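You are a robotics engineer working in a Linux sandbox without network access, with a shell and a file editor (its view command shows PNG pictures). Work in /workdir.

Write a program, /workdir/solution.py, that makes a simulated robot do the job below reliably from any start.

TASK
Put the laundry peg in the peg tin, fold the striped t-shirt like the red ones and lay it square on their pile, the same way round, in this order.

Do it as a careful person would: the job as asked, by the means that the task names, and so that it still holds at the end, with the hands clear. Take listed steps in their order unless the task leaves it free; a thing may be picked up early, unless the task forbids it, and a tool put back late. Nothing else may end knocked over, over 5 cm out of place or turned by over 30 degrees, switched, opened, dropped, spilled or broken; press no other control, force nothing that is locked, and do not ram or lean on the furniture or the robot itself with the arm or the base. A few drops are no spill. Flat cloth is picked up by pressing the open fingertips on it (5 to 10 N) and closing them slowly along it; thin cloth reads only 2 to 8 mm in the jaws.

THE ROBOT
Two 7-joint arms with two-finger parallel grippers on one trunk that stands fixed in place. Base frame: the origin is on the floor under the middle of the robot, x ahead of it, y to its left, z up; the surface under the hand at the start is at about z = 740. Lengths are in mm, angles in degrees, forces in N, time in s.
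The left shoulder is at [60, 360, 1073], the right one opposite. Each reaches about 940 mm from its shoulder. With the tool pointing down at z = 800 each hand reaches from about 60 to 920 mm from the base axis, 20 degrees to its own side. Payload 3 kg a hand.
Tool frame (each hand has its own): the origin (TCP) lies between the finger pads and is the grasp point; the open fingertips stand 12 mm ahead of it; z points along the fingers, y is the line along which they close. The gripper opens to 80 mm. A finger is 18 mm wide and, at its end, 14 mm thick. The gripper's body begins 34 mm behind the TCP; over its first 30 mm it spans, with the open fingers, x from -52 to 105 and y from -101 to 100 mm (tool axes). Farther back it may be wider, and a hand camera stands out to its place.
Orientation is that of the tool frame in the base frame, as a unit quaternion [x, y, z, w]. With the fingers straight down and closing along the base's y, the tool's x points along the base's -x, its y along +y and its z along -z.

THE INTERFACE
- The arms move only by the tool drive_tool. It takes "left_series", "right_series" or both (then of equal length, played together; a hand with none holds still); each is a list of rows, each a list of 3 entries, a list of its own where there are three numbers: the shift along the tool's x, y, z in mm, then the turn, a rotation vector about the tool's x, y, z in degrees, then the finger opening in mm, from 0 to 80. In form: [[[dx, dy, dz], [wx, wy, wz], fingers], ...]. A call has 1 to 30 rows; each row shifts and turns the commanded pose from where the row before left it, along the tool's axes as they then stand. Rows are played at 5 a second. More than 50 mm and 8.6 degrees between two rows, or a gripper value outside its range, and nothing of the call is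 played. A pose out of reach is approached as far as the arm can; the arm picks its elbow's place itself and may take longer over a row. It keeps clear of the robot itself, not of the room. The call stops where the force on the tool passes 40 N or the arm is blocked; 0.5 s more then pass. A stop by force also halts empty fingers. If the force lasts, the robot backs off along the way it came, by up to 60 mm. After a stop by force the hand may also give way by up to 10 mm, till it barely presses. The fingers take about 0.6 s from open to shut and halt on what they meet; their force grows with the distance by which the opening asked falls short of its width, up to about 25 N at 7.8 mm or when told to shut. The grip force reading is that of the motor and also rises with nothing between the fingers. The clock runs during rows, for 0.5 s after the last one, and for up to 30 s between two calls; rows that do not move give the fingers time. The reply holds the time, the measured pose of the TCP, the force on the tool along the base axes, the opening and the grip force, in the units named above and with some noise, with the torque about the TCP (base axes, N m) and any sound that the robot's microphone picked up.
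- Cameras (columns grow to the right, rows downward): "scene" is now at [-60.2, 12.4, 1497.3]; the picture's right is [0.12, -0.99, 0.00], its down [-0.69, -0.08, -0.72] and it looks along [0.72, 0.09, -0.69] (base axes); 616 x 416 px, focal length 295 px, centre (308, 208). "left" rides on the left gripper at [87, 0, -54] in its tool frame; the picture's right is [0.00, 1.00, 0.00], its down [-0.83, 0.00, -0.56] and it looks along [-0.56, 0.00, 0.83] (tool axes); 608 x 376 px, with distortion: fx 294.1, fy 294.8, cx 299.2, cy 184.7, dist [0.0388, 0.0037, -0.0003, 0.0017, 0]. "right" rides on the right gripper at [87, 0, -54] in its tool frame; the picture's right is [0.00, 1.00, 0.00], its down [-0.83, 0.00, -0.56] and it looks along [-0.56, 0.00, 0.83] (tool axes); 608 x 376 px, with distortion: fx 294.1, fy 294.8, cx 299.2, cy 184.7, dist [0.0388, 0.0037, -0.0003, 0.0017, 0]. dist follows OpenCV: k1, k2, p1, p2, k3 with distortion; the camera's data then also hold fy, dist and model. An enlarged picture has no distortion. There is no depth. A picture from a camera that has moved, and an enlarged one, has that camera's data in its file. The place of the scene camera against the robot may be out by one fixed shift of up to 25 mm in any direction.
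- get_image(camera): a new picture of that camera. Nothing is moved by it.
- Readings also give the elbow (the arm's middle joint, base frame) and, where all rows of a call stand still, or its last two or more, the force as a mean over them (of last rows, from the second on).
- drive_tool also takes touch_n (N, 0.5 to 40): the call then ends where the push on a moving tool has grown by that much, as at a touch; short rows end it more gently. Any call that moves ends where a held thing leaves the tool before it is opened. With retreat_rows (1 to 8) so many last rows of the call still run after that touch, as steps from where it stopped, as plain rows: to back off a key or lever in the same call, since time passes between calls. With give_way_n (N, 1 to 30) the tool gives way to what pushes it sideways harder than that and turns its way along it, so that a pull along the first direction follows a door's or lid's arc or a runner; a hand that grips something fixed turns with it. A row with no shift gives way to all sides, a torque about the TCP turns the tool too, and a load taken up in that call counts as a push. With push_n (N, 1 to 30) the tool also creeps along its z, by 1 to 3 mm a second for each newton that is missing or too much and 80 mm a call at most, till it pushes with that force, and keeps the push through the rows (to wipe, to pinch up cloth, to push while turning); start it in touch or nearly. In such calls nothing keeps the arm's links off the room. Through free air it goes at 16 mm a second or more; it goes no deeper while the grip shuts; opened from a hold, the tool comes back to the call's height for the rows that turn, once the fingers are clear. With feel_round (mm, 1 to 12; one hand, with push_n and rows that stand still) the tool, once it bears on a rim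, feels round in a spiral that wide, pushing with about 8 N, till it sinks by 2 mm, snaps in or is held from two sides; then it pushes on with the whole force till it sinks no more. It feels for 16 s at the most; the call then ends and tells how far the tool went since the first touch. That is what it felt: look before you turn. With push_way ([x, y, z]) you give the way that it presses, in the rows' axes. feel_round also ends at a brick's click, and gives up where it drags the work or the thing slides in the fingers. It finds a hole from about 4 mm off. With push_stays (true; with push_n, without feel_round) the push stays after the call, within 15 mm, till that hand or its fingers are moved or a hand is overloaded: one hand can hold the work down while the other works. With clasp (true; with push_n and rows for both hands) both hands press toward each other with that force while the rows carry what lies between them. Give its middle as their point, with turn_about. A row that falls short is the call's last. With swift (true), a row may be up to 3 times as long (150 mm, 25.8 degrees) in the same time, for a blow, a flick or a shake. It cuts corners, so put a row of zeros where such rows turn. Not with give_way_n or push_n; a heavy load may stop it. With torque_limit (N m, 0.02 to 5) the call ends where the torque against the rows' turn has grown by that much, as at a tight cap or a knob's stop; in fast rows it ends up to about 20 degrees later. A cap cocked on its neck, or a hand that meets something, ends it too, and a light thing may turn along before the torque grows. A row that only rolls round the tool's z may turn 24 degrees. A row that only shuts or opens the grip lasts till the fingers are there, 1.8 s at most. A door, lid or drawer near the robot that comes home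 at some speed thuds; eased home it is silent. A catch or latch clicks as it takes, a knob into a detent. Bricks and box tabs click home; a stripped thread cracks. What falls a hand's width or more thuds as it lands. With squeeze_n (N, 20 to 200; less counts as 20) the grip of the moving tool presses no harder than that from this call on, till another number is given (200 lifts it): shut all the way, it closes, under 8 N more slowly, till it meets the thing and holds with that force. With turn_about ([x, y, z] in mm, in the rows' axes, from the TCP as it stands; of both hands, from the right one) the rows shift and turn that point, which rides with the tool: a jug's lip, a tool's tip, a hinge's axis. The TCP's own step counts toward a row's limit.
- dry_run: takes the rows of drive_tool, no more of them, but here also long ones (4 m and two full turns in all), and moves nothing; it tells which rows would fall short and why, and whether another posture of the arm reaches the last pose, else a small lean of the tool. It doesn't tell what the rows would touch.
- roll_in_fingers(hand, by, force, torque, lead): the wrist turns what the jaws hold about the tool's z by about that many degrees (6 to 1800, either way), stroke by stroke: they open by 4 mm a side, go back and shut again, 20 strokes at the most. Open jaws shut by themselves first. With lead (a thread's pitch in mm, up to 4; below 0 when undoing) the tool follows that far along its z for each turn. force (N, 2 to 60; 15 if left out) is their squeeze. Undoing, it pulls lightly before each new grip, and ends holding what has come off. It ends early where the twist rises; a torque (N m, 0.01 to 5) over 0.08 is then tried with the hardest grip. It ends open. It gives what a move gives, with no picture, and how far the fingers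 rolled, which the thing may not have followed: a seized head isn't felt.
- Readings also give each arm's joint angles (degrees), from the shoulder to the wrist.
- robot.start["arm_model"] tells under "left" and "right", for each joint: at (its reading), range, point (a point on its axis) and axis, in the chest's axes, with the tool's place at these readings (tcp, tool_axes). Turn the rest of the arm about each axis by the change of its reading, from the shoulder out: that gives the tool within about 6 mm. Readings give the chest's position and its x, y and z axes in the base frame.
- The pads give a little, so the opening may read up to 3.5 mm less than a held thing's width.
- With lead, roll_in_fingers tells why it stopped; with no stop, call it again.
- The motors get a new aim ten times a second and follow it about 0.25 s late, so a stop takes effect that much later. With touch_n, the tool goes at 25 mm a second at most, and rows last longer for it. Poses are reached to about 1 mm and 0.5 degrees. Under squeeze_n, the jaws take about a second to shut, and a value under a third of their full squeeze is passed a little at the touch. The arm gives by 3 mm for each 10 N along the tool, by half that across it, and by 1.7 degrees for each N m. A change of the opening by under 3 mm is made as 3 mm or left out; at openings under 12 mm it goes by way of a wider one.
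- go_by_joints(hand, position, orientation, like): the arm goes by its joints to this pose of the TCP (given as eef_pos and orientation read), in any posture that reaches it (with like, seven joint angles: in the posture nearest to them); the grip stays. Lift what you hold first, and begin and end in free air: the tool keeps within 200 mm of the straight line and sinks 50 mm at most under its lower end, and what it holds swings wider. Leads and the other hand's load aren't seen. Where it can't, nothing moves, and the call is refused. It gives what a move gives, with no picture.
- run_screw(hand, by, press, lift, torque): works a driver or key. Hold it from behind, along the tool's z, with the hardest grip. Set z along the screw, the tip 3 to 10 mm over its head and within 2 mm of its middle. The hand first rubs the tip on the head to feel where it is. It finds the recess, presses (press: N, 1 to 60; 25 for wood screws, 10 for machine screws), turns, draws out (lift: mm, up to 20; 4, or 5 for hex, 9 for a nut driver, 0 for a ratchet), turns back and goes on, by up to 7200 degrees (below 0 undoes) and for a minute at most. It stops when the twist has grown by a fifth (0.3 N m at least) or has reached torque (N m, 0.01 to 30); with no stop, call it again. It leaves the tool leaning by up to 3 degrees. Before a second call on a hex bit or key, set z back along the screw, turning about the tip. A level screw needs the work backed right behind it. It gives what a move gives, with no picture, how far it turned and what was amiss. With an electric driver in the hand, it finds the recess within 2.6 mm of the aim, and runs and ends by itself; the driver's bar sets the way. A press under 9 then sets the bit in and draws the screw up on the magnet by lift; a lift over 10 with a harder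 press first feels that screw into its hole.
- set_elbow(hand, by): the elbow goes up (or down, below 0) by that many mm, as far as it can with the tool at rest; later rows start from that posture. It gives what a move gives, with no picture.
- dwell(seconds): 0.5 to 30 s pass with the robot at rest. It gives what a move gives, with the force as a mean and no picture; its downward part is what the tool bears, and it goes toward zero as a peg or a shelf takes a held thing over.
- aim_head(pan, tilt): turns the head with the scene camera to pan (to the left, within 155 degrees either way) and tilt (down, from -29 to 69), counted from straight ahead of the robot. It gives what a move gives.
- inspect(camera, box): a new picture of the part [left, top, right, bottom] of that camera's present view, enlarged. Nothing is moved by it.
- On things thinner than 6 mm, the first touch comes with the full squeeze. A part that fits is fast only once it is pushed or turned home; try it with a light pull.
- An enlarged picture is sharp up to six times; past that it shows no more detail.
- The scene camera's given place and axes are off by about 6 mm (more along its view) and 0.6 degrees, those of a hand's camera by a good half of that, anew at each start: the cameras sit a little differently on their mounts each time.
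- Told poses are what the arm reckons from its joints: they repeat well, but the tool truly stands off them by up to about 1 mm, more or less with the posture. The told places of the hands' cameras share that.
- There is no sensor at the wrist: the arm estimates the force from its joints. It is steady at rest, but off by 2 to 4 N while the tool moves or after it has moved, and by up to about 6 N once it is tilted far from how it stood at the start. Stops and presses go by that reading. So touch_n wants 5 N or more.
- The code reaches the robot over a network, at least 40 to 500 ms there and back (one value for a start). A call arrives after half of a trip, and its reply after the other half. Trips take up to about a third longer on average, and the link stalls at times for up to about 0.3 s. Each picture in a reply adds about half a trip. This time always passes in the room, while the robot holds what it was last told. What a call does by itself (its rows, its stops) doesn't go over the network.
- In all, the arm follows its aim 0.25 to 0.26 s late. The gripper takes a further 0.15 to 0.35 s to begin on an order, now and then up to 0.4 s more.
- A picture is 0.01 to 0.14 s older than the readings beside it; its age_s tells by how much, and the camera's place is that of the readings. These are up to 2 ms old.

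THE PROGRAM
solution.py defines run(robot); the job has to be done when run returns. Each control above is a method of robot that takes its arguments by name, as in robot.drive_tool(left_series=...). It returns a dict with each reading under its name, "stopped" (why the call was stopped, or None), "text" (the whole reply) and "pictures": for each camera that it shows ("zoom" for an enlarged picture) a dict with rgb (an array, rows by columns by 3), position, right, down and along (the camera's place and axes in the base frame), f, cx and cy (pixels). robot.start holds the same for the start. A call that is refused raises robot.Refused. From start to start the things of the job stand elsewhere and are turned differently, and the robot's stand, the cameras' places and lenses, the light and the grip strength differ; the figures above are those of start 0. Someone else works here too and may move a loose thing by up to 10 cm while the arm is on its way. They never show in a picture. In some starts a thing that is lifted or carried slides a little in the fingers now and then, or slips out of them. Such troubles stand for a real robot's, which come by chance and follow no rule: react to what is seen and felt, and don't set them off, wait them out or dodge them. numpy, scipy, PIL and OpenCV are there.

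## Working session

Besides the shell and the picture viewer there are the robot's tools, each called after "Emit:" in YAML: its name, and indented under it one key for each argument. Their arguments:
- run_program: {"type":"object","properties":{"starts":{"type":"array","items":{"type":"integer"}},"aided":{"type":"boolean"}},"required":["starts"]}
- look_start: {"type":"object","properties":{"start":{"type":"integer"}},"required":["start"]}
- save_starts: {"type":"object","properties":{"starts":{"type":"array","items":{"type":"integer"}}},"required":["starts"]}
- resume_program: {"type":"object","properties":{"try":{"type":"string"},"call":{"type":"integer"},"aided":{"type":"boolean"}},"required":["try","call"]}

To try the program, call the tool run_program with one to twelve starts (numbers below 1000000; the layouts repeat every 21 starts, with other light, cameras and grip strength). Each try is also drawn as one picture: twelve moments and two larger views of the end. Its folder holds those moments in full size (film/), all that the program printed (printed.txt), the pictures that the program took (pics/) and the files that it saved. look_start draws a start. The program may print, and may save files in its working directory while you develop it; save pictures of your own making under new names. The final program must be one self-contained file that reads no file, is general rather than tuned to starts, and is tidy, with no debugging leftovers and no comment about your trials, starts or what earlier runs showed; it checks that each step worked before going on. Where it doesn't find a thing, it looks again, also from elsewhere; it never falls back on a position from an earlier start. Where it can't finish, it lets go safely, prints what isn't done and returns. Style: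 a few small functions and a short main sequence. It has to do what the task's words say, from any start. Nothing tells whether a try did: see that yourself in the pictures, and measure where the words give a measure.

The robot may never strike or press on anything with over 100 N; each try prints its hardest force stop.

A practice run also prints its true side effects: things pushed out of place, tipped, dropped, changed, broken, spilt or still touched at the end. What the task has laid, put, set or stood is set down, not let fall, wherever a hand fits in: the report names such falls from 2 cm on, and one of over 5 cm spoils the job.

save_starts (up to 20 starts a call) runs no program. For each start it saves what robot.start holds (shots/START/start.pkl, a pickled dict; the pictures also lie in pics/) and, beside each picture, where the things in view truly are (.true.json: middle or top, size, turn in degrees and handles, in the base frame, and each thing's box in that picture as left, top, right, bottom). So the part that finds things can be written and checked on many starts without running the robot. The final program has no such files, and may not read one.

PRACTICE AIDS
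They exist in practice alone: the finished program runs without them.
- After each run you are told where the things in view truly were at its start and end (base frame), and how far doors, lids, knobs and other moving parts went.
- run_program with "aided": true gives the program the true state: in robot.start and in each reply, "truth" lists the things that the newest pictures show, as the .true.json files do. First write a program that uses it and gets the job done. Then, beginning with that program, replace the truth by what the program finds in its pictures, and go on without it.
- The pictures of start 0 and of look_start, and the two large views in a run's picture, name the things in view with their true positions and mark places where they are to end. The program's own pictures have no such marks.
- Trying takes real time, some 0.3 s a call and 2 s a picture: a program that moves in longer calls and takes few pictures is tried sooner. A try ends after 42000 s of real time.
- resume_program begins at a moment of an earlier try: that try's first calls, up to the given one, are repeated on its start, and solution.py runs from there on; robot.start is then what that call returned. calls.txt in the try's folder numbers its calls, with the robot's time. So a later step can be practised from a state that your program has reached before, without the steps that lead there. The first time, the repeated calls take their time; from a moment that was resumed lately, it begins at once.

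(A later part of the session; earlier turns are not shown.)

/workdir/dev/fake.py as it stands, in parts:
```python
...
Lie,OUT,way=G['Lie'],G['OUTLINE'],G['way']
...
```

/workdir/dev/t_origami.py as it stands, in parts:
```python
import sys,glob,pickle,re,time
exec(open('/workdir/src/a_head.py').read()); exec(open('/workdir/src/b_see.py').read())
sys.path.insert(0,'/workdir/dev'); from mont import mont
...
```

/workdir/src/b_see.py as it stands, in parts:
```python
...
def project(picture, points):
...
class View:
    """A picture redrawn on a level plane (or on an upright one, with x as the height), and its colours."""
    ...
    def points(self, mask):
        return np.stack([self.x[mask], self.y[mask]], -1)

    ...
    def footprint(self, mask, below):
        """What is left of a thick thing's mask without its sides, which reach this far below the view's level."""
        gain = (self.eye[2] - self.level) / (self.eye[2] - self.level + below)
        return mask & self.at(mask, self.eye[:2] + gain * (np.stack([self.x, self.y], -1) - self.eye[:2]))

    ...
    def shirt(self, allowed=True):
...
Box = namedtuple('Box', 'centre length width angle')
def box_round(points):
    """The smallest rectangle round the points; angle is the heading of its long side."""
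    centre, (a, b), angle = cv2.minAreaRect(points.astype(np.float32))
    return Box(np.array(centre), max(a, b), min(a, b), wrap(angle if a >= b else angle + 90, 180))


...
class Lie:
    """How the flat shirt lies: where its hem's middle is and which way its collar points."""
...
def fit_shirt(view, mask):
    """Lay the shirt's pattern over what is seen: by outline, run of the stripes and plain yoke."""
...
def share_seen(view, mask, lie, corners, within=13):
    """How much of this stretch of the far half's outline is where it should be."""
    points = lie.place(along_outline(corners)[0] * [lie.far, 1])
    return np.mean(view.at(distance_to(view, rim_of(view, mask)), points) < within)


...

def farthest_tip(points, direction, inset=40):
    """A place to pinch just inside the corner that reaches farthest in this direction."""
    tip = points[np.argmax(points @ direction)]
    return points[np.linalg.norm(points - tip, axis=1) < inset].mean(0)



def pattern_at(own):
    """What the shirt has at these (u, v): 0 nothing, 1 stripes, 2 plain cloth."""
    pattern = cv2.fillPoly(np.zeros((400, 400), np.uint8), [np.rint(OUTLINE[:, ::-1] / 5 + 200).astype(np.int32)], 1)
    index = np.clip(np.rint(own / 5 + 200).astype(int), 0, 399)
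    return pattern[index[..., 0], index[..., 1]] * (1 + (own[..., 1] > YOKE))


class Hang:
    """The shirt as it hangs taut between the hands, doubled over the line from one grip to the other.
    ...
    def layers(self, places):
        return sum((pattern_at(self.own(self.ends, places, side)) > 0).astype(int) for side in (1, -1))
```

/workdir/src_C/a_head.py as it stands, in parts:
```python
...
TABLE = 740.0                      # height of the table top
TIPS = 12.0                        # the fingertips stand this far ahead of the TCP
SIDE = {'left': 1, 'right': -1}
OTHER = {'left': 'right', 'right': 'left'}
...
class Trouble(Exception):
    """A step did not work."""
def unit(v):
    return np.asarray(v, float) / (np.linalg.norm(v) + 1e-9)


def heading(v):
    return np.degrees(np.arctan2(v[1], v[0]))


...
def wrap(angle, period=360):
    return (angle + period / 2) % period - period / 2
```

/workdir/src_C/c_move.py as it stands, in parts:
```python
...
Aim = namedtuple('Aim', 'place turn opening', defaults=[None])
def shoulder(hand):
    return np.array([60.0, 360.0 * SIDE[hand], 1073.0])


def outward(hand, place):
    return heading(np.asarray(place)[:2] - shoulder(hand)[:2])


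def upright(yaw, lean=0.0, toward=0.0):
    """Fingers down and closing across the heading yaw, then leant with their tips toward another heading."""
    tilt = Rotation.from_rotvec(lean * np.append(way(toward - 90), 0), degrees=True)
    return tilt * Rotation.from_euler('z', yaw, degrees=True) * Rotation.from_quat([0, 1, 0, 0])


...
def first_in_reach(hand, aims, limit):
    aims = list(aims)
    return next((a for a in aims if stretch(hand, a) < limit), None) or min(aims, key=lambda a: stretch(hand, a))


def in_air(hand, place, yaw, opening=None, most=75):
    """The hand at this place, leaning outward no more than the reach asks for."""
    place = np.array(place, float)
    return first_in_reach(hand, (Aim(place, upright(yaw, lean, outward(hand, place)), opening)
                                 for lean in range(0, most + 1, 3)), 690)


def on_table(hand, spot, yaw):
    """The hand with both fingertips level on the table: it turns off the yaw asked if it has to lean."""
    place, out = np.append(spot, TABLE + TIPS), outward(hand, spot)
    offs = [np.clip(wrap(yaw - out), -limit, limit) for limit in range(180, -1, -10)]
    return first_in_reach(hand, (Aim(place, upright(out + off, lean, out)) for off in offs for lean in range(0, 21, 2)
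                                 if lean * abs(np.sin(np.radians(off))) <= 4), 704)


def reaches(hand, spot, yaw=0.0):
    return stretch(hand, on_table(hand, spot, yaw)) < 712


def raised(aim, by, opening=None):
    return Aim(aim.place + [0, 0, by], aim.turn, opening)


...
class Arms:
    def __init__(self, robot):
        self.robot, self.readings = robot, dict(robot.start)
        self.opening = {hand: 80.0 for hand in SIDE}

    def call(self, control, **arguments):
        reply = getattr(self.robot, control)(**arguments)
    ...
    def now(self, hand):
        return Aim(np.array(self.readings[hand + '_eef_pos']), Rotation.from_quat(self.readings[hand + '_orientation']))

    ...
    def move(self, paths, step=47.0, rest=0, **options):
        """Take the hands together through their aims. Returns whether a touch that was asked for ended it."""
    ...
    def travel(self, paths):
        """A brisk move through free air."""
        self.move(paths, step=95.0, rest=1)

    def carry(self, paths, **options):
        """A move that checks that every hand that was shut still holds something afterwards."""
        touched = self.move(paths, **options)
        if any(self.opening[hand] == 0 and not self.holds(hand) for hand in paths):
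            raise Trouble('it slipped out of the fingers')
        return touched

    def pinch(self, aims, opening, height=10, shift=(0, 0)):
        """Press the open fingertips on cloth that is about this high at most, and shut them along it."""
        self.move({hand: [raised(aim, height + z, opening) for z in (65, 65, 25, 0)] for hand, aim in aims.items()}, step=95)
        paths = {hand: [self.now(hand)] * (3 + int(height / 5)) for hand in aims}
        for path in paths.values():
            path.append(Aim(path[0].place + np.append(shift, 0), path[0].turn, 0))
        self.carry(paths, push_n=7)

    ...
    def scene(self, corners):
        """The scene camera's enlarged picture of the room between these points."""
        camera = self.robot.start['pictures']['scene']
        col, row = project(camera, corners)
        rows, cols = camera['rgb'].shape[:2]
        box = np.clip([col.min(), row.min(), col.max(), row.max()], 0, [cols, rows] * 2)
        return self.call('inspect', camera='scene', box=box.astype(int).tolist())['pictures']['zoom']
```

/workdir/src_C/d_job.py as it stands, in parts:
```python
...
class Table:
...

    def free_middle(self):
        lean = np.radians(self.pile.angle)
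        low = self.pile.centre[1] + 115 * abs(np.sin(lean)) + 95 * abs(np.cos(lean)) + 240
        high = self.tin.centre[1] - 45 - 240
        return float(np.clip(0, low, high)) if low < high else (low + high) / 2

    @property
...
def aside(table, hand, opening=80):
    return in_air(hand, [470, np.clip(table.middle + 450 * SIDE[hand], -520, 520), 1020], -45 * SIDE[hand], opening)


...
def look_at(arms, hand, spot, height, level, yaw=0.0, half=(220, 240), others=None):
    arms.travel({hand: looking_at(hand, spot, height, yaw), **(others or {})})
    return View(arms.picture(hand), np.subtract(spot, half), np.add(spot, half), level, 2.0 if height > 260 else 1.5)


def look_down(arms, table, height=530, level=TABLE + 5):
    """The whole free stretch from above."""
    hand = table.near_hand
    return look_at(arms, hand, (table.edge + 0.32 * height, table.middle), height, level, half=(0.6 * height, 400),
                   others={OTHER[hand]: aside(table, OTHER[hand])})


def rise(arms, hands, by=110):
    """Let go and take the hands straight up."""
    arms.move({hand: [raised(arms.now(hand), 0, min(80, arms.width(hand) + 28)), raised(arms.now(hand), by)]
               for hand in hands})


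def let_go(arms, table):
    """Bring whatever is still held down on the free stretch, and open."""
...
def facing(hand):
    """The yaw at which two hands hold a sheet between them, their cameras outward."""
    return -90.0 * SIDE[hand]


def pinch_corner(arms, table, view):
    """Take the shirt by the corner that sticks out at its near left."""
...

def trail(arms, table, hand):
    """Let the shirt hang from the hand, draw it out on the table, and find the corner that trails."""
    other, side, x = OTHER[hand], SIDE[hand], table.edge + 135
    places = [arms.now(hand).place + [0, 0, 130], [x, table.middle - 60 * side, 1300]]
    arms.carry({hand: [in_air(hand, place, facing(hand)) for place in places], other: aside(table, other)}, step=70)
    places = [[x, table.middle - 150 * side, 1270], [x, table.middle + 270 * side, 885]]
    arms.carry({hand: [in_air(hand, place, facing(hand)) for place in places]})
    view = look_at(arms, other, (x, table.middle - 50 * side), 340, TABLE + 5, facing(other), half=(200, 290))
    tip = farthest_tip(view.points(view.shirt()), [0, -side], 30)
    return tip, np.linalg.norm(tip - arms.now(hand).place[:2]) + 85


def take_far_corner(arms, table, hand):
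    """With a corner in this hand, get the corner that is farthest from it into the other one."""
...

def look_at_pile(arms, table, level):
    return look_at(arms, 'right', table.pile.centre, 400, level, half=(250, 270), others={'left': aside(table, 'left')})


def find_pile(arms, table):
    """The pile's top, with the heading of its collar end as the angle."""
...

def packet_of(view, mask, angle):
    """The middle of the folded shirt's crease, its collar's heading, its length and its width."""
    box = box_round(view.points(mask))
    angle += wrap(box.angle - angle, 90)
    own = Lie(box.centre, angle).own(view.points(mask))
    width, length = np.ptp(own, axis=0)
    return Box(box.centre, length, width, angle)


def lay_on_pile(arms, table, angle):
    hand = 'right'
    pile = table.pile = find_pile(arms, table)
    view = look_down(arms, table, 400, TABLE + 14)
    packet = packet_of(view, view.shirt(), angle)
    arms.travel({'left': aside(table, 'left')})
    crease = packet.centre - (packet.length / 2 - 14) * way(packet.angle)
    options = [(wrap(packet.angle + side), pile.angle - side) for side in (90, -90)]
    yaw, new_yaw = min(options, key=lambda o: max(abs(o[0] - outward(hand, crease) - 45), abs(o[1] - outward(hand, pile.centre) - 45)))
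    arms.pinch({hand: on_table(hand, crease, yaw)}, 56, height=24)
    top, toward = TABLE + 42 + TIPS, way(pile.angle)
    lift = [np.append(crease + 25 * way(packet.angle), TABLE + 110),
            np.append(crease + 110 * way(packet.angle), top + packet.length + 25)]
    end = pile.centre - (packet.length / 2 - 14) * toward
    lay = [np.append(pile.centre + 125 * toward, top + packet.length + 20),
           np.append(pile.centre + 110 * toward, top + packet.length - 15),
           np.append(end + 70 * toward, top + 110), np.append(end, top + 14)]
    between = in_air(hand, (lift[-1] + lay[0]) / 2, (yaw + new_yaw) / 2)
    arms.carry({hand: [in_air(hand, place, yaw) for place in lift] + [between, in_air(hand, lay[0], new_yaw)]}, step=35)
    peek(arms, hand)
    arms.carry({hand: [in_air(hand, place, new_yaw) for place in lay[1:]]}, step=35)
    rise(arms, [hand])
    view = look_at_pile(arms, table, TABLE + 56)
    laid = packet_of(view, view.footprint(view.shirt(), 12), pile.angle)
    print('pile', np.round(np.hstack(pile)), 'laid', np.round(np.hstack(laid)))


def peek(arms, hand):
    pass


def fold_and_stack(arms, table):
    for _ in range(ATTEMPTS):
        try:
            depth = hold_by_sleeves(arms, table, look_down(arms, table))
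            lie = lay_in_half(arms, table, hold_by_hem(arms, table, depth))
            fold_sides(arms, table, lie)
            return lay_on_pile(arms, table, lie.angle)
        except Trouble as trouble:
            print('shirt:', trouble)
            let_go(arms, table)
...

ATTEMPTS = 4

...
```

View /workdir/pics/m1.png

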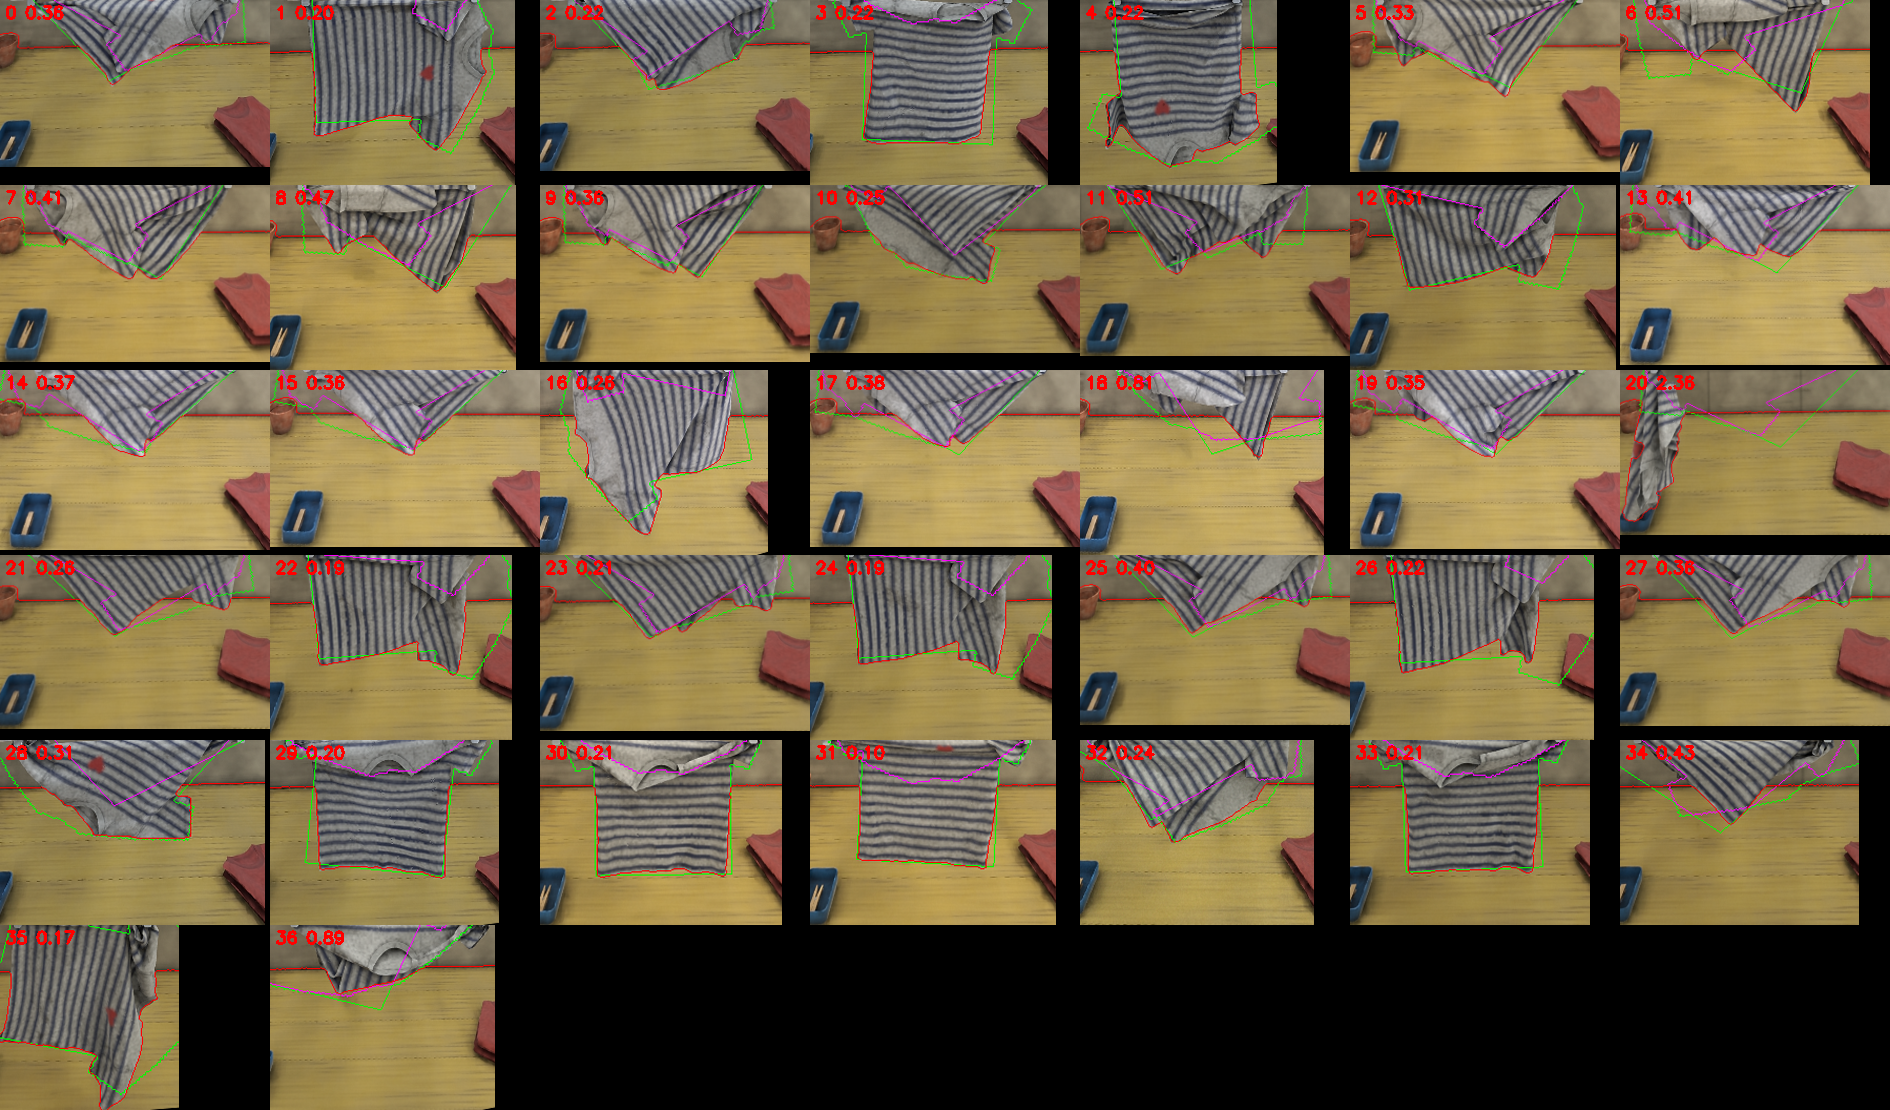

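```bash
cd /workdir; python3 - <<'E'
s=open('src/b_see.py').read()
old=s[s.index('def farthest_tip'):s.index('def pattern_at')]
s=s.replace(old,'''def farthest_tip(points, direction, inset=40, near=None):
    """A place to pinch just inside the part that reaches farthest in this direction, near a given place if any."""
    reach = points @ unit(direction)
    if near is not None:
        gaps = points - near
        reach -= 0.008 * (gaps @ way(heading(direction) + 90)) ** 2 + 999 * (np.linalg.norm(gaps, axis=1) > 110)
    return points[np.linalg.norm(points - points[np.argmax(reach)], axis=1) < inset].mean(0)


''')
open('src/b_see.py','w').write(s)

s=open('src/c_move.py').read()
old=s[s.index('def on_table'):s.index('def raised')]
s=s.replace(old,'''def on_table(hand, spot, yaw):
    """The hand with both fingertips level on the table: it turns off the yaw asked if leaning isn't enough."""
    place, out = np.append(spot, TABLE + TIPS), outward(hand, spot)
    yaws = [out + np.clip(wrap(yaw - out), -limit, limit) for limit in range(180, -1, -10)]
    return first_in_reach(hand, (Aim(place, upright(yaw, lean, yaw + np.clip(wrap(out - yaw), -10, 10)))
                                 for yaw in yaws for lean in range(0, 21, 2)), 704)


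def farthest_x(hand, y, radius):
    return shoulder(hand)[0] + np.sqrt(radius ** 2 - (y - shoulder(hand)[1]) ** 2)


''')
s=s.replace("""        self.opening = {hand: 80.0 for hand in SIDE}
""","""        self.opening = {hand: 80.0 for hand in SIDE}
        self.camera = robot.start['pictures']['scene']
""")
s=s.replace("""        camera = self.robot.start['pictures']['scene']
        col, row = project(camera, corners)
        rows, cols = camera['rgb'].shape[:2]""","""        col, row = project(self.camera, corners)
        rows, cols = self.camera['rgb'].shape[:2]""")
open('src/c_move.py','w').write(s)

s=open('src/d_job.py').read()
s=s.replace('''    def free_middle(self):
        lean = np.radians(self.pile.angle)
        low = self.pile.centre[1] + 115 * abs(np.sin(lean)) + 95 * abs(np.cos(lean)) + 240
        high = self.tin.centre[1] - 45 - 240
        return float(np.clip(0, low, high)) if low < high else (low + high) / 2
''','''    def free_middle(self, wish=0.0):
        """The y nearest to the one wished for that leaves room for the shirt on both sides."""
        lean = np.radians(self.pile.angle)
        low = self.pile.centre[1] + 115 * abs(np.sin(lean)) + 95 * abs(np.cos(lean)) + 235
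        high = self.tin.centre[1] - 45 - 235
        return float(np.clip(wish, low, high)) if low < high else (low + high) / 2
''')
head=s[:s.index('def trail(arms')]
stack=s[s.index('def look_at_pile'):s.index('def packet_of')]
body='''def take_far_corner(arms, table, keeper):
    """Let the shirt hang from one hand, draw it out on the table, and pinch the trailing corner with the other."""
    hand, side, x = OTHER[keeper], SIDE[keeper], table.edge + 135
    places = [arms.now(keeper).place + [0, 0, 130], [x, table.middle - 60 * side, 1300]]
    arms.carry({keeper: [in_air(keeper, place, facing(keeper)) for place in places], hand: aside(table, hand)}, step=70)
    places = [[x, table.middle - 150 * side, 1270], [x, table.middle + 270 * side, 885]]
    arms.carry({keeper: [in_air(keeper, place, facing(keeper)) for place in places]})
    view = look_at(arms, hand, (x, table.middle - 50 * side), 340, TABLE + 5, facing(hand), half=(200, 290))
    tip = farthest_tip(view.points(view.shirt()), [0, -side], 30)
    arms.pinch({hand: on_table(hand, tip, facing(hand))}, 32)


def sheet(table, x, height, span):
    return {hand: in_air(hand, [x, table.middle + SIDE[hand] * span / 2, TABLE + height], facing(hand)) for hand in SIDE}


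def span_of(arms):
    return np.linalg.norm(arms.now('left').place - arms.now('right').place)


def hang_taut(arms, table):
    """Lift the shirt with both hands, draw it taut and see how it hangs."""
    x, height = table.edge + 150, 475
    aims = sheet(table, x, height, max(span_of(arms) - 5, 270))
    arms.carry({hand: [raised(arms.now(hand), 70), aim] for hand, aim in aims.items()})
    arms.carry(sheet(table, x, height, 560), step=10, touch_n=5)
    span = span_of(arms)
    low, high = (TABLE, table.middle - span / 2 - 100), (TABLE + height - 20, table.middle + span / 2 + 100)
    picture = arms.scene([[x, y, z] for z in (low[0], high[0] + 60) for y in (low[1], high[1])])
    return Hang(View(picture, low, high, x, 2.5, upright=True), arms.now('left').place, span)


GRIPS = {'hem': np.array([137.0, 18.0]), 'sleeve': np.array([170.0, 350.0])}      # where one side is held
OUTWARD = {'hem': np.array([0.7, -0.7]), 'sleeve': np.array([0.57, 0.82])}
JAW = 28.0                                                                        # the opening for taking an edge


def nearest_grip(own):
    """Which part of the shirt this (u, v) is nearest to, on which side, and how near."""
    side = np.sign(own[0]) or 1.0
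    gaps = {part: np.linalg.norm(own * [side, 1] - grip) for part, grip in GRIPS.items()}
    part = min(gaps, key=gaps.get)
    return part, side, gaps[part]


def sleeve_hand(hang):
    """The hand that has the sleeve, if the shirt hangs by a sleeve and the hem corner on the same side."""
    parts, sides, gaps = zip(*map(nearest_grip, hang.ends))
    if parts[0] != parts[1] and sides[0] == sides[1] and max(gaps) < 80:
        return 'left' if parts[0] == 'sleeve' else 'right'
    return None


def next_grip(hang):
    """The hand that keeps its hold, and the free-hanging (s, d) for the other, with the way out of the cloth there."""
    options = []
    ring = 25 * way(np.arange(0, 360, 45)).T
    for keeper, at in (('left', 0), ('right', hang.span)):
        kept, kept_side, gap = nearest_grip(hang.grips[keeper])
        for part, side in ((part, side) for part in GRIPS for side in (1, -1)):
            place, beyond = (hang.place((GRIPS[part] + mm * OUTWARD[part]) * [side, 1]) for mm in (0, 20))
            if place[1] > 130 and abs(place[0] - at) > 130 and hang.layers(place + ring).max() < 2:
                cost = gap + 30 * (kept != 'hem') + 150 * (part == kept or side != kept_side)
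                options.append((cost, keeper, place, beyond - place))
    return min(options, key=lambda option: option[0])[1:] if options else None


def regrip(arms, table, hang, keeper, place, out):
    """Lay the hanging part on the table, trailing toward the robot, and move one hand to this place on it."""
    hand, span = OTHER[keeper], hang.span - 25
    x = min(table.edge + max(hang.depth, place[1] + 30), *(farthest_x(h, table.middle + SIDE[h] * span / 2, 860) for h in SIDE))
    start, end = sheet(table, x - hang.depth - 25, hang.depth + 25, span), sheet(table, x, 85, span)
    arms.carry({h: [start[h], end[h]] for h in SIDE})
    rise(arms, [hand], 60)
    expected = np.array([x + 45 - place[1], table.middle + span * (0.5 - place[0] / hang.span)])
    view = look_at(arms, hand, (table.edge + 110, expected[1]), 340, TABLE + 5, facing(hand), half=(190, 260))
    spot = farthest_tip(view.points(view.shirt()), -out[::-1], 34, expected)
    spot[0] = max(spot[0], table.edge + 22)
    arms.pinch({hand: on_table(hand, spot, heading(arms.now(keeper).place[:2] - spot))}, 32)


def hold_one_side(arms, table):
    """With both hands on the shirt, change grips till it hangs from one side. Returns how it hangs."""
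    for _ in range(8):
        hang = hang_taut(arms, table)
        if hang.misfit < 0.43 and sleeve_hand(hang):
            return hang
        choice = next_grip(hang) if hang.misfit < 0.43 else None
        if choice:
            regrip(arms, table, hang, *choice)
        else:
            keeper = min(SIDE, key=arms.width)
            arms.move({hand: raised(arms.now(hand), 0, 0 if hand == keeper else 40) for hand in SIDE}, rest=2)
            take_far_corner(arms, table, keeper)
    raise Trouble('the shirt does not open')


# ---------------------------------------------------------------- folding

HALF_WIDTH = 94.0                  # of the folded shirt


def lay_across(arms, table, sleeve):
    """Lay the shirt down toward the robot and fold the side that is held back over it."""
    side, hem = SIDE[sleeve], OTHER[sleeve]
    grips = {hem: GRIPS['hem'], sleeve: np.array([GRIPS['sleeve'][0], GRIPS['hem'][1] + span_of(arms) - 16])}
    y = table.free_middle(50 * side) - 220 * side
    far = min(farthest_x(hand, y + side * v, 895) for hand, (_, v) in grips.items())
    x = min(table.edge + HALF_WIDTH + 14, far - 240, farthest_x(sleeve, y + side * 350, 825) - 184)
    lie, paths = Lie((x, y), 90 * side), {}
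    for hand, (u, v) in grips.items():
        end = np.append(lie.place([-lie.far * (u - 6), v]), TABLE + TIPS + 20)
        top = np.array([min(far, x + 285), end[1], TABLE + TIPS + 262 + u])
        paths[hand] = [in_air(hand, place, facing(hand)) for place in (top, top, top, (top + end) / 2, end)]
    arms.carry(paths)
    fold_side(arms, lie, grips, -lie.far, (HALF_WIDTH, HALF_WIDTH))


def fold_side(arms, lie, grips, side, edges):
    """Carry the held side over, so that the fold lies at these u by the hem and by the collar, and let go."""
    paths, inward = {}, np.append(-side * lie.axes[0], 0)
    for hand, (u, v) in grips.items():
        edge = np.interp(v, [0, 440], edges)
        radius, yaw = u - edge, heading(inward) + wrap(facing(hand) - heading(inward) - 90, 180) * 0 + 0
        yaw = facing(hand) + wrap(lie.angle - 90, 180)
        fold = np.append(lie.place([side * edge, v]), TABLE + TIPS + 14)
        path = [in_air(hand, fold + radius * (ahead * inward + [0, 0, up]), yaw, most=20)
                for ahead, up in ((-0.6, 0.55), (0, 0.8), (0.55, 0.55))]
        end, turn = fold + (radius - 12) * inward, upright(yaw, -14, heading(inward))
        paths[hand] = path + [Aim(end + [0, 0, 4], turn), Aim(end, turn, 20), Aim(end, turn), Aim(end, turn),
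                              Aim(end + 26 * inward, turn), Aim(end + 34 * inward + [0, 0, 100], turn)]
    arms.move(paths, step=35)


def pinch_far_side(arms, lie):
    sleeve = 'left' if lie.axes[1, 1] > 0 else 'right'
    grips = {sleeve: GRIPS['sleeve'], OTHER[sleeve]: GRIPS['hem']}
    arms.pinch({hand: on_table(hand, lie.place([lie.far * (u + JAW / 2), v]), facing(hand) + wrap(lie.angle - 90, 180))
                for hand, (u, v) in grips.items()}, JAW, shift=-lie.far * JAW / 2 * lie.axes[0])
    return grips


def far_side_open(view, mask, lie):
    parts = [(110, 0), (160, 0), (160, 60)], [(110, 414), (147, 397), (205, 357)]
    return abs(wrap(lie.angle - 90, 180)) < 40 and all(share_seen(view, mask, lie, part, 18) > 0.6 for part in parts)


def near_fold(view, mask, lie):
    """How far the folded near edge is from the centre line, by the hem and by the collar, and how crooked it is."""
    u, v = (lie.own(view.points(mask)) * [-lie.far, 1]).T
    rows = np.arange(20, 400, 20)
    edge = [u[np.abs(v - row) < 10].max(initial=0) for row in rows]
    line = np.polyfit(rows, edge, 1)
    return np.polyval(line, [0, 440]), np.abs(np.polyval(line, rows) - edge).max()


def fold_sides(arms, table):
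    """From a heap to a strip that lies on its front, with both sides folded onto the back."""
    take_far_corner(arms, table, pinch_corner(arms, table, look_down(arms, table))[0])
    for _ in range(6):
        hang = hold_one_side(arms, table)
        lay_across(arms, table, sleeve_hand(hang))
        view = look_down(arms, table)
        mask = view.shirt()
        lie = fit_shirt(view, mask)
        if not far_side_open(view, mask, lie):
            take_far_corner(arms, table, pinch_corner(arms, table, view)[0])
            continue
        near, crooked = near_fold(view, mask, lie)
        grips = pinch_far_side(arms, lie)
        if hang.front and crooked < 20 and np.abs(near - HALF_WIDTH).max() < 28:
            fold_side(arms, lie, grips, lie.far, 2 * HALF_WIDTH - near + 0.4 * (near.mean() - HALF_WIDTH))
            return lie.angle
    raise Trouble('the shirt does not lie flat')


def outline_of(view, mask, angle):
    """The rectangle round the partly folded shirt, whose collar points about this way."""
    box = box_round(view.points(mask))
    angle += wrap(box.angle - angle, 90)
    width, length = np.ptp(Lie(box.centre, angle).own(view.points(mask)), axis=0)
    return Box(box.centre, length, width, angle)


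def free_yaw(hand, spots, yaws):
    """These yaws, or all of them turned half round, whichever leaves the wrist more room at these spots."""
    return min(([yaw + turn for yaw in yaws] for turn in (0, 180)),
               key=lambda option: max(abs(wrap(yaw - outward(hand, spot) - 45)) for yaw, spot in zip(option, spots)))


def spread_fingers(arms, hand):
    """Press on the gathered cloth and open the fingers, which draws it flat again."""
    arms.move({hand: [arms.now(hand)] * 4 + [raised(arms.now(hand), 0, 80)]}, push_n=5)


GATHER, CARRY = True, 'corner'


def fold_in_half(arms, table, angle):
    view = look_down(arms, table, 500, TABLE + 8)
    strip = outline_of(view, view.shirt(), angle)
    if strip.length < 390 or strip.width > 250:
        raise Trouble('the sides are not folded neatly')
    start, end = (strip.centre + v * way(strip.angle) for v in (16 - strip.length / 2, strip.length / 2 - 42))
    hand = min(SIDE, key=lambda h: max(np.linalg.norm(spot - shoulder(h)[:2]) for spot in (start, end)))
    yaw = free_yaw(hand, (start, end), [strip.angle + 90 * (not GATHER)] * 2)[0]
    arms.travel({OTHER[hand]: aside(table, OTHER[hand])})
    arms.pinch({hand: on_table(hand, start, yaw)}, 80 if GATHER else 40, height=16)
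    path = (0.04, 40), (0.42, 165), (0.58, 175), (0.95, 55), (1, 30)
    arms.carry({hand: [in_air(hand, np.append(start + share * (end - start), TABLE + TIPS + z), yaw, most=18)
                       for share, z in path]}, step=40)
    if GATHER:
        spread_fingers(arms, hand)
    rise(arms, [hand])
    return strip.angle


# ---------------------------------------------------------------- stacking

'''
body=body.replace("""        radius, yaw = u - edge, heading(inward) + wrap(facing(hand) - heading(inward) - 90, 180) * 0 + 0
        yaw = facing(hand) + wrap(lie.angle - 90, 180)
""","""        radius, yaw = u - edge, facing(hand) + wrap(lie.angle - 90, 180)
""")
tail='''def lay_on_pile(arms, table, angle):
    hand = 'right'
    pile = table.pile = find_pile(arms, table)
    view = look_down(arms, table, 400, TABLE + 14)
    packet = outline_of(view, view.shirt(), angle)
    lie = Lie(packet.centre, packet.angle)
    own = np.array([lie.far * (packet.width / 2 - 16) * (CARRY == 'corner'), (22 if CARRY == 'gather' else 15) - packet.length / 2])
    start, end = lie.place(own), Lie(pile.centre, pile.angle).place(own * [-1, 1])
    ahead, trailing = unit(packet.centre - start), unit(pile.centre - end)
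    across = 90 * (CARRY != 'gather')
    yaw, new_yaw = free_yaw(hand, (start, end), (heading(ahead) + across, heading(-trailing) + across))
    arms.travel({'left': aside(table, 'left')})
    arms.pinch({hand: on_table(hand, start, yaw)}, 80 if CARRY == 'gather' else 56, height=26)
    length, top = 2 * np.linalg.norm(own) + 20, TABLE + 42 + TIPS
    lift = [np.append(start + 20 * ahead, TABLE + 70), np.append(start + 0.6 * length * ahead, top + length + 20)]
    lay = [np.append(end + run * trailing, top + rise) for run, rise in
           ((length, length + 25), (length - 10, length - 5), (45, 50), (0, 14))]
    between = in_air(hand, (lift[-1] + lay[0]) / 2, yaw + wrap(new_yaw - yaw) / 2)
    arms.carry({hand: [in_air(hand, place, yaw) for place in lift] + [between, in_air(hand, lay[0], new_yaw)]}, step=35)
    peek(arms, hand)
    arms.carry({hand: [in_air(hand, place, new_yaw) for place in lay[1:]]}, step=35)
    if CARRY == 'gather':
        spread_fingers(arms, hand)
    rise(arms, [hand])
    view = look_at_pile(arms, table, TABLE + 56)
    laid = outline_of(view, view.footprint(view.shirt(), 12), pile.angle)
    print('pile', np.round(np.hstack(pile)), 'laid', np.round(np.hstack(laid)))


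def peek(arms, hand):
    pass


def fold_and_stack(arms, table):
    for _ in range(ATTEMPTS):
        try:
            return lay_on_pile(arms, table, fold_in_half(arms, table, fold_sides(arms, table)))
        except Trouble as trouble:
            print('shirt:', trouble)
            let_go(arms, table)
    raise Trouble('the shirt is not folded on the pile')


'''
open('src/d_job.py','w').write(head+body+stack+tail+s[s.index('ATTEMPTS = 4'):])
E
cat dev/names.py; cat dev/fake.py
```

```text
TRACE_STEPS = '''put_peg_in_tin seek_peg pick_peg set_peg_down peg_in_tin bring_peg_to_tin move_shirt_off pinch_corner trail take_far_corner see_hanging lay_away take_trailing_corner hold_by_sleeves hold_by_hem lay_in_half fold_in fold_sides fold_in_half lay_flat find_pile lay_on_pile let_go'''
TRACE_VALUES = '''find_peg find_box find_edge fit_shirt shows_heart packet_of'''
"""Kinematic stand-in with painted pictures: catches plain bugs, checks reach and clearance."""
import pickle,sys,json,os,numpy as np,cv2,inspect
from scipy.spatial.transform import Rotation as Rot
N=int(sys.argv[1])
os.makedirs(f'/tmp/f_start{N}',exist_ok=True); os.chdir(f'/tmp/f_start{N}')
G={'__name__':'s'}; exec(compile(open('/workdir/solution.py').read(),'/workdir/solution.py','exec'),G)
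Lie,OUT,way=G['Lie'],G['OUTLINE'],G['way']
def inside(P,poly):
    poly=np.array(poly,float); m=np.zeros(P.shape[:-1],bool)
    for a,b in zip(poly,np.roll(poly,1,0)):
        m^=((a[1]>P[...,1])!=(b[1]>P[...,1]))&(P[...,0]<(b[0]-a[0])*(P[...,1]-a[1])/(b[1]-a[1]+1e-9)+a[0])
    return m
def rect(l,w): return [(-w/2,-l/2),(w/2,-l/2),(w/2,l/2),(-w/2,l/2)]
class Fake:
    class Refused(Exception): pass
    def __init__(s,n):
        s.start=pickle.load(open(f'/workdir/shots/{n}/start.pkl','rb'))
        T=json.load(open(f'/workdir/shots/{n}/pics/000_scene.true.json'))['things']
        s.st=dict(s.start); s.cams=dict(s.start['pictures']); s.count={}
        g=lambda k,d: np.array(([t['centre'][:2] for t in T if t['name'].startswith(k)] or [d])[0],float)
        s.heap=g('striped',0); s.tin=g('peg tin',(740,150)); s.pile=g('folded',(780,s.tin[1]-730)); s.peg=g('laundry',0); s.edge=s.tin[0]-226
        s.pegheld=None; s.worst={}; s.front=n not in (0,6,13,19)
    def where(s): return [f.function for f in inspect.stack(0)]
    def drive_tool(s,**kw):
        W=[w for w in s.where() if w in G['TRACE_STEPS'].split()]; w=W[0] if W else '-'
        for h in('left','right'):
            rows=kw.get(h+'_series')
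            if not rows: continue
            assert len(rows)<=30; n=len(rows)
            p=np.array(s.st[h+'_eef_pos']);R=Rot.from_quat(s.st[h+'_orientation'])
            if 'touch_n' in kw and w=='hold_by_sleeves': rows=rows[:(9 if s.count.get('see_hanging',0)==0 else 3)]
            for d,r,g in rows:
                k=3 if kw.get('swift') else 1
                assert np.linalg.norm(d)<=50*k and np.linalg.norm(r)<=8.6*k and 0<=g<=80,(d,r,g)
                p=p+R.apply(d);R=R*Rot.from_rotvec(r,degrees=True)
                low=min((p+R.apply([x,y,-34]))[2] for x in(-52,105) for y in(-100,100))
                a=s.worst.setdefault(w,[0,9999]); a[0]=max(a[0],G['stretch'](h,G['Aim'](p,R))); a[1]=min(a[1],low)
            if 'push_n' in kw: p[2]=757
            if 'pick_peg' in W and g==0: s.pegheld=h
            if s.pegheld==h: s.peg=p[:2].copy()
            if s.pegheld==h and g>0: s.pegheld=None
            s.st[h+'_eef_pos']=p.round(1).tolist();s.st[h+'_orientation']=R.as_quat().tolist();s.st[h+'_width']=max(g,3)
        s.st['time_s']=round(s.st['time_s']+n*0.2+0.7,1); s.st['pictures']={}
        return dict(s.st)
    def paint(s,c):
        H,Wd=c['rgb'].shape[:2]; u,v=np.meshgrid((np.arange(Wd)-c['cx'])/c['f'],(np.arange(H)-c['cy'])/c['f'])
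        d=u[...,None]*c['right']+v[...,None]*c['down']+np.array(c['along']); o=np.array(c['position'])
        at=lambda z:(o+d*((z-o[2])/np.minimum(d[...,2:],-1e-3)))[...,:2]
        im=np.zeros((H,Wd,3),np.uint8); im[:]=(110,75,60); P=at(740)
        im[(P[...,0]>s.edge)&(P[...,0]<1300)&(P[...,1]<s.tin[1]+290)&(P[...,1]>s.tin[1]-1100)]=(170,148,70)
        im[inside(Lie(s.tin,0).own(at(773)),rect(125,85))]=(30,70,110)
        O=Lie(s.pile,15).own(at(776)); im[inside(O,rect(229,189))]=(150,70,66); im[(np.abs(np.hypot(O[...,0],O[...,1]-110)-55)<5)&(O[...,1]<108)]=(110,50,46)
        if not s.pegheld: im[inside(Lie(s.peg,20).own(at(752)),rect(80,14))]=(200,172,118)
        W=s.where(); w=[x for x in W if x in G['TRACE_STEPS'].split()]; w=w[0] if w else '-'; k=s.count[w]=s.count.get(w,0)+1
        def cloth(Q,poly,heart=False,yoke=325):
            m=inside(Q,poly); im[m]=(170,170,165); im[m&(Q[...,1]%24<9)&(Q[...,1]<yoke)]=(80,84,100)
            if heart: im[np.hypot(Q[...,0]-50,Q[...,1]-280)<13]=(190,80,75)
        L,R=(np.array(s.st[h+'_eef_pos']) for h in('left','right')); yc=s.tin[1]-330; c_=1 if yc>0 else -1; P=at(745)
        flat=lambda x:Lie((s.edge+x,yc-220*c_),90*c_+3)
        if w=='trail':
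            A=L if s.st['left_width']<10 else R; sg=np.sign(A[1]-yc); l=200 if k==1 else 420
            cloth(Lie(A[:2],-90*sg).own(P),[(0,0),(70,l-70),(0,l),(-70,l-70)],yoke=999)
        elif w=='see_hanging':
            X=o+d*((L[0]-o[0])/d[...,:1]); Q=np.stack([X[...,2]-L[2],X[...,1]-yc],-1)
            m=inside(Q,[(0,-200),(0,200),(-300,60*c_)] if k==1 else [(0,-160),(0,160),(-330,160),(-330,-160)]); im[m]=(170,170,165); im[m&((Q@way(45 if k==1 else 0))%24<9)]=(80,84,100)
            if s.front: im[np.hypot(Q[...,0]+260,Q[...,1]-50)<13]=(190,80,75)
        elif w=='take_trailing_corner': cloth(Lie((800,yc),180).own(P),[(-200,0),(200,0),(0,240)])
        elif w=='hold_by_hem' or w=='lay_flat': cloth(Lie((s.edge+50,yc),0).own(P),OUT)
        elif w in('fold_sides','lay_on_pile','fold_in_half') and 'look_at_pile' not in W:
            Q=(Lie((s.edge-185,yc),0) if s.front else Lie((s.edge+455,yc),180)).own(P); Q[Q[...,1]<215]=9999
            if k>1 or w!='fold_sides': Q[np.abs(Q[...,0])>92]=9999
            cloth(Q,OUT,yoke=999)
        elif w=='lay_on_pile': cloth(Lie(s.pile-320*way(15),15).own(at(796)),[(-92,205),(92,205),(92,435),(-92,435)],True)
        else: Q=Lie(s.heap,40).own(at(760)); cloth(Q,[110*way(a) for a in range(0,360,40)])
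        return dict(c,rgb=cv2.GaussianBlur(im,(0,0),0.7))
    def get_image(s,camera):
        c=dict(s.cams[camera])
        if camera!='scene':
            R=Rot.from_quat(s.st[camera+'_orientation']); c['dist']=[0]*5
            c.update(position=s.st[camera+'_eef_pos']+R.apply([87,0,-54]),right=R.apply([0,1,0]),down=R.apply([-.829,0,-.559]),along=R.apply([-.559,0,.829]))
        s.st['time_s']+=0.3
        return dict(pictures={camera:s.paint(c) if camera!='scene' else c})
    def inspect(s,camera,box):
        c=dict(s.cams[camera]); assert box[2]>box[0] and box[3]>box[1]
        return dict(pictures={'zoom':s.paint(c)})
    def __getattr__(s,k): return lambda **kw: dict(s.st)
F=Fake(N); G['run'](F)
print({k:(round(a),round(b)) for k,(a,b) in F.worst.items() if a>712 or b<752})
```

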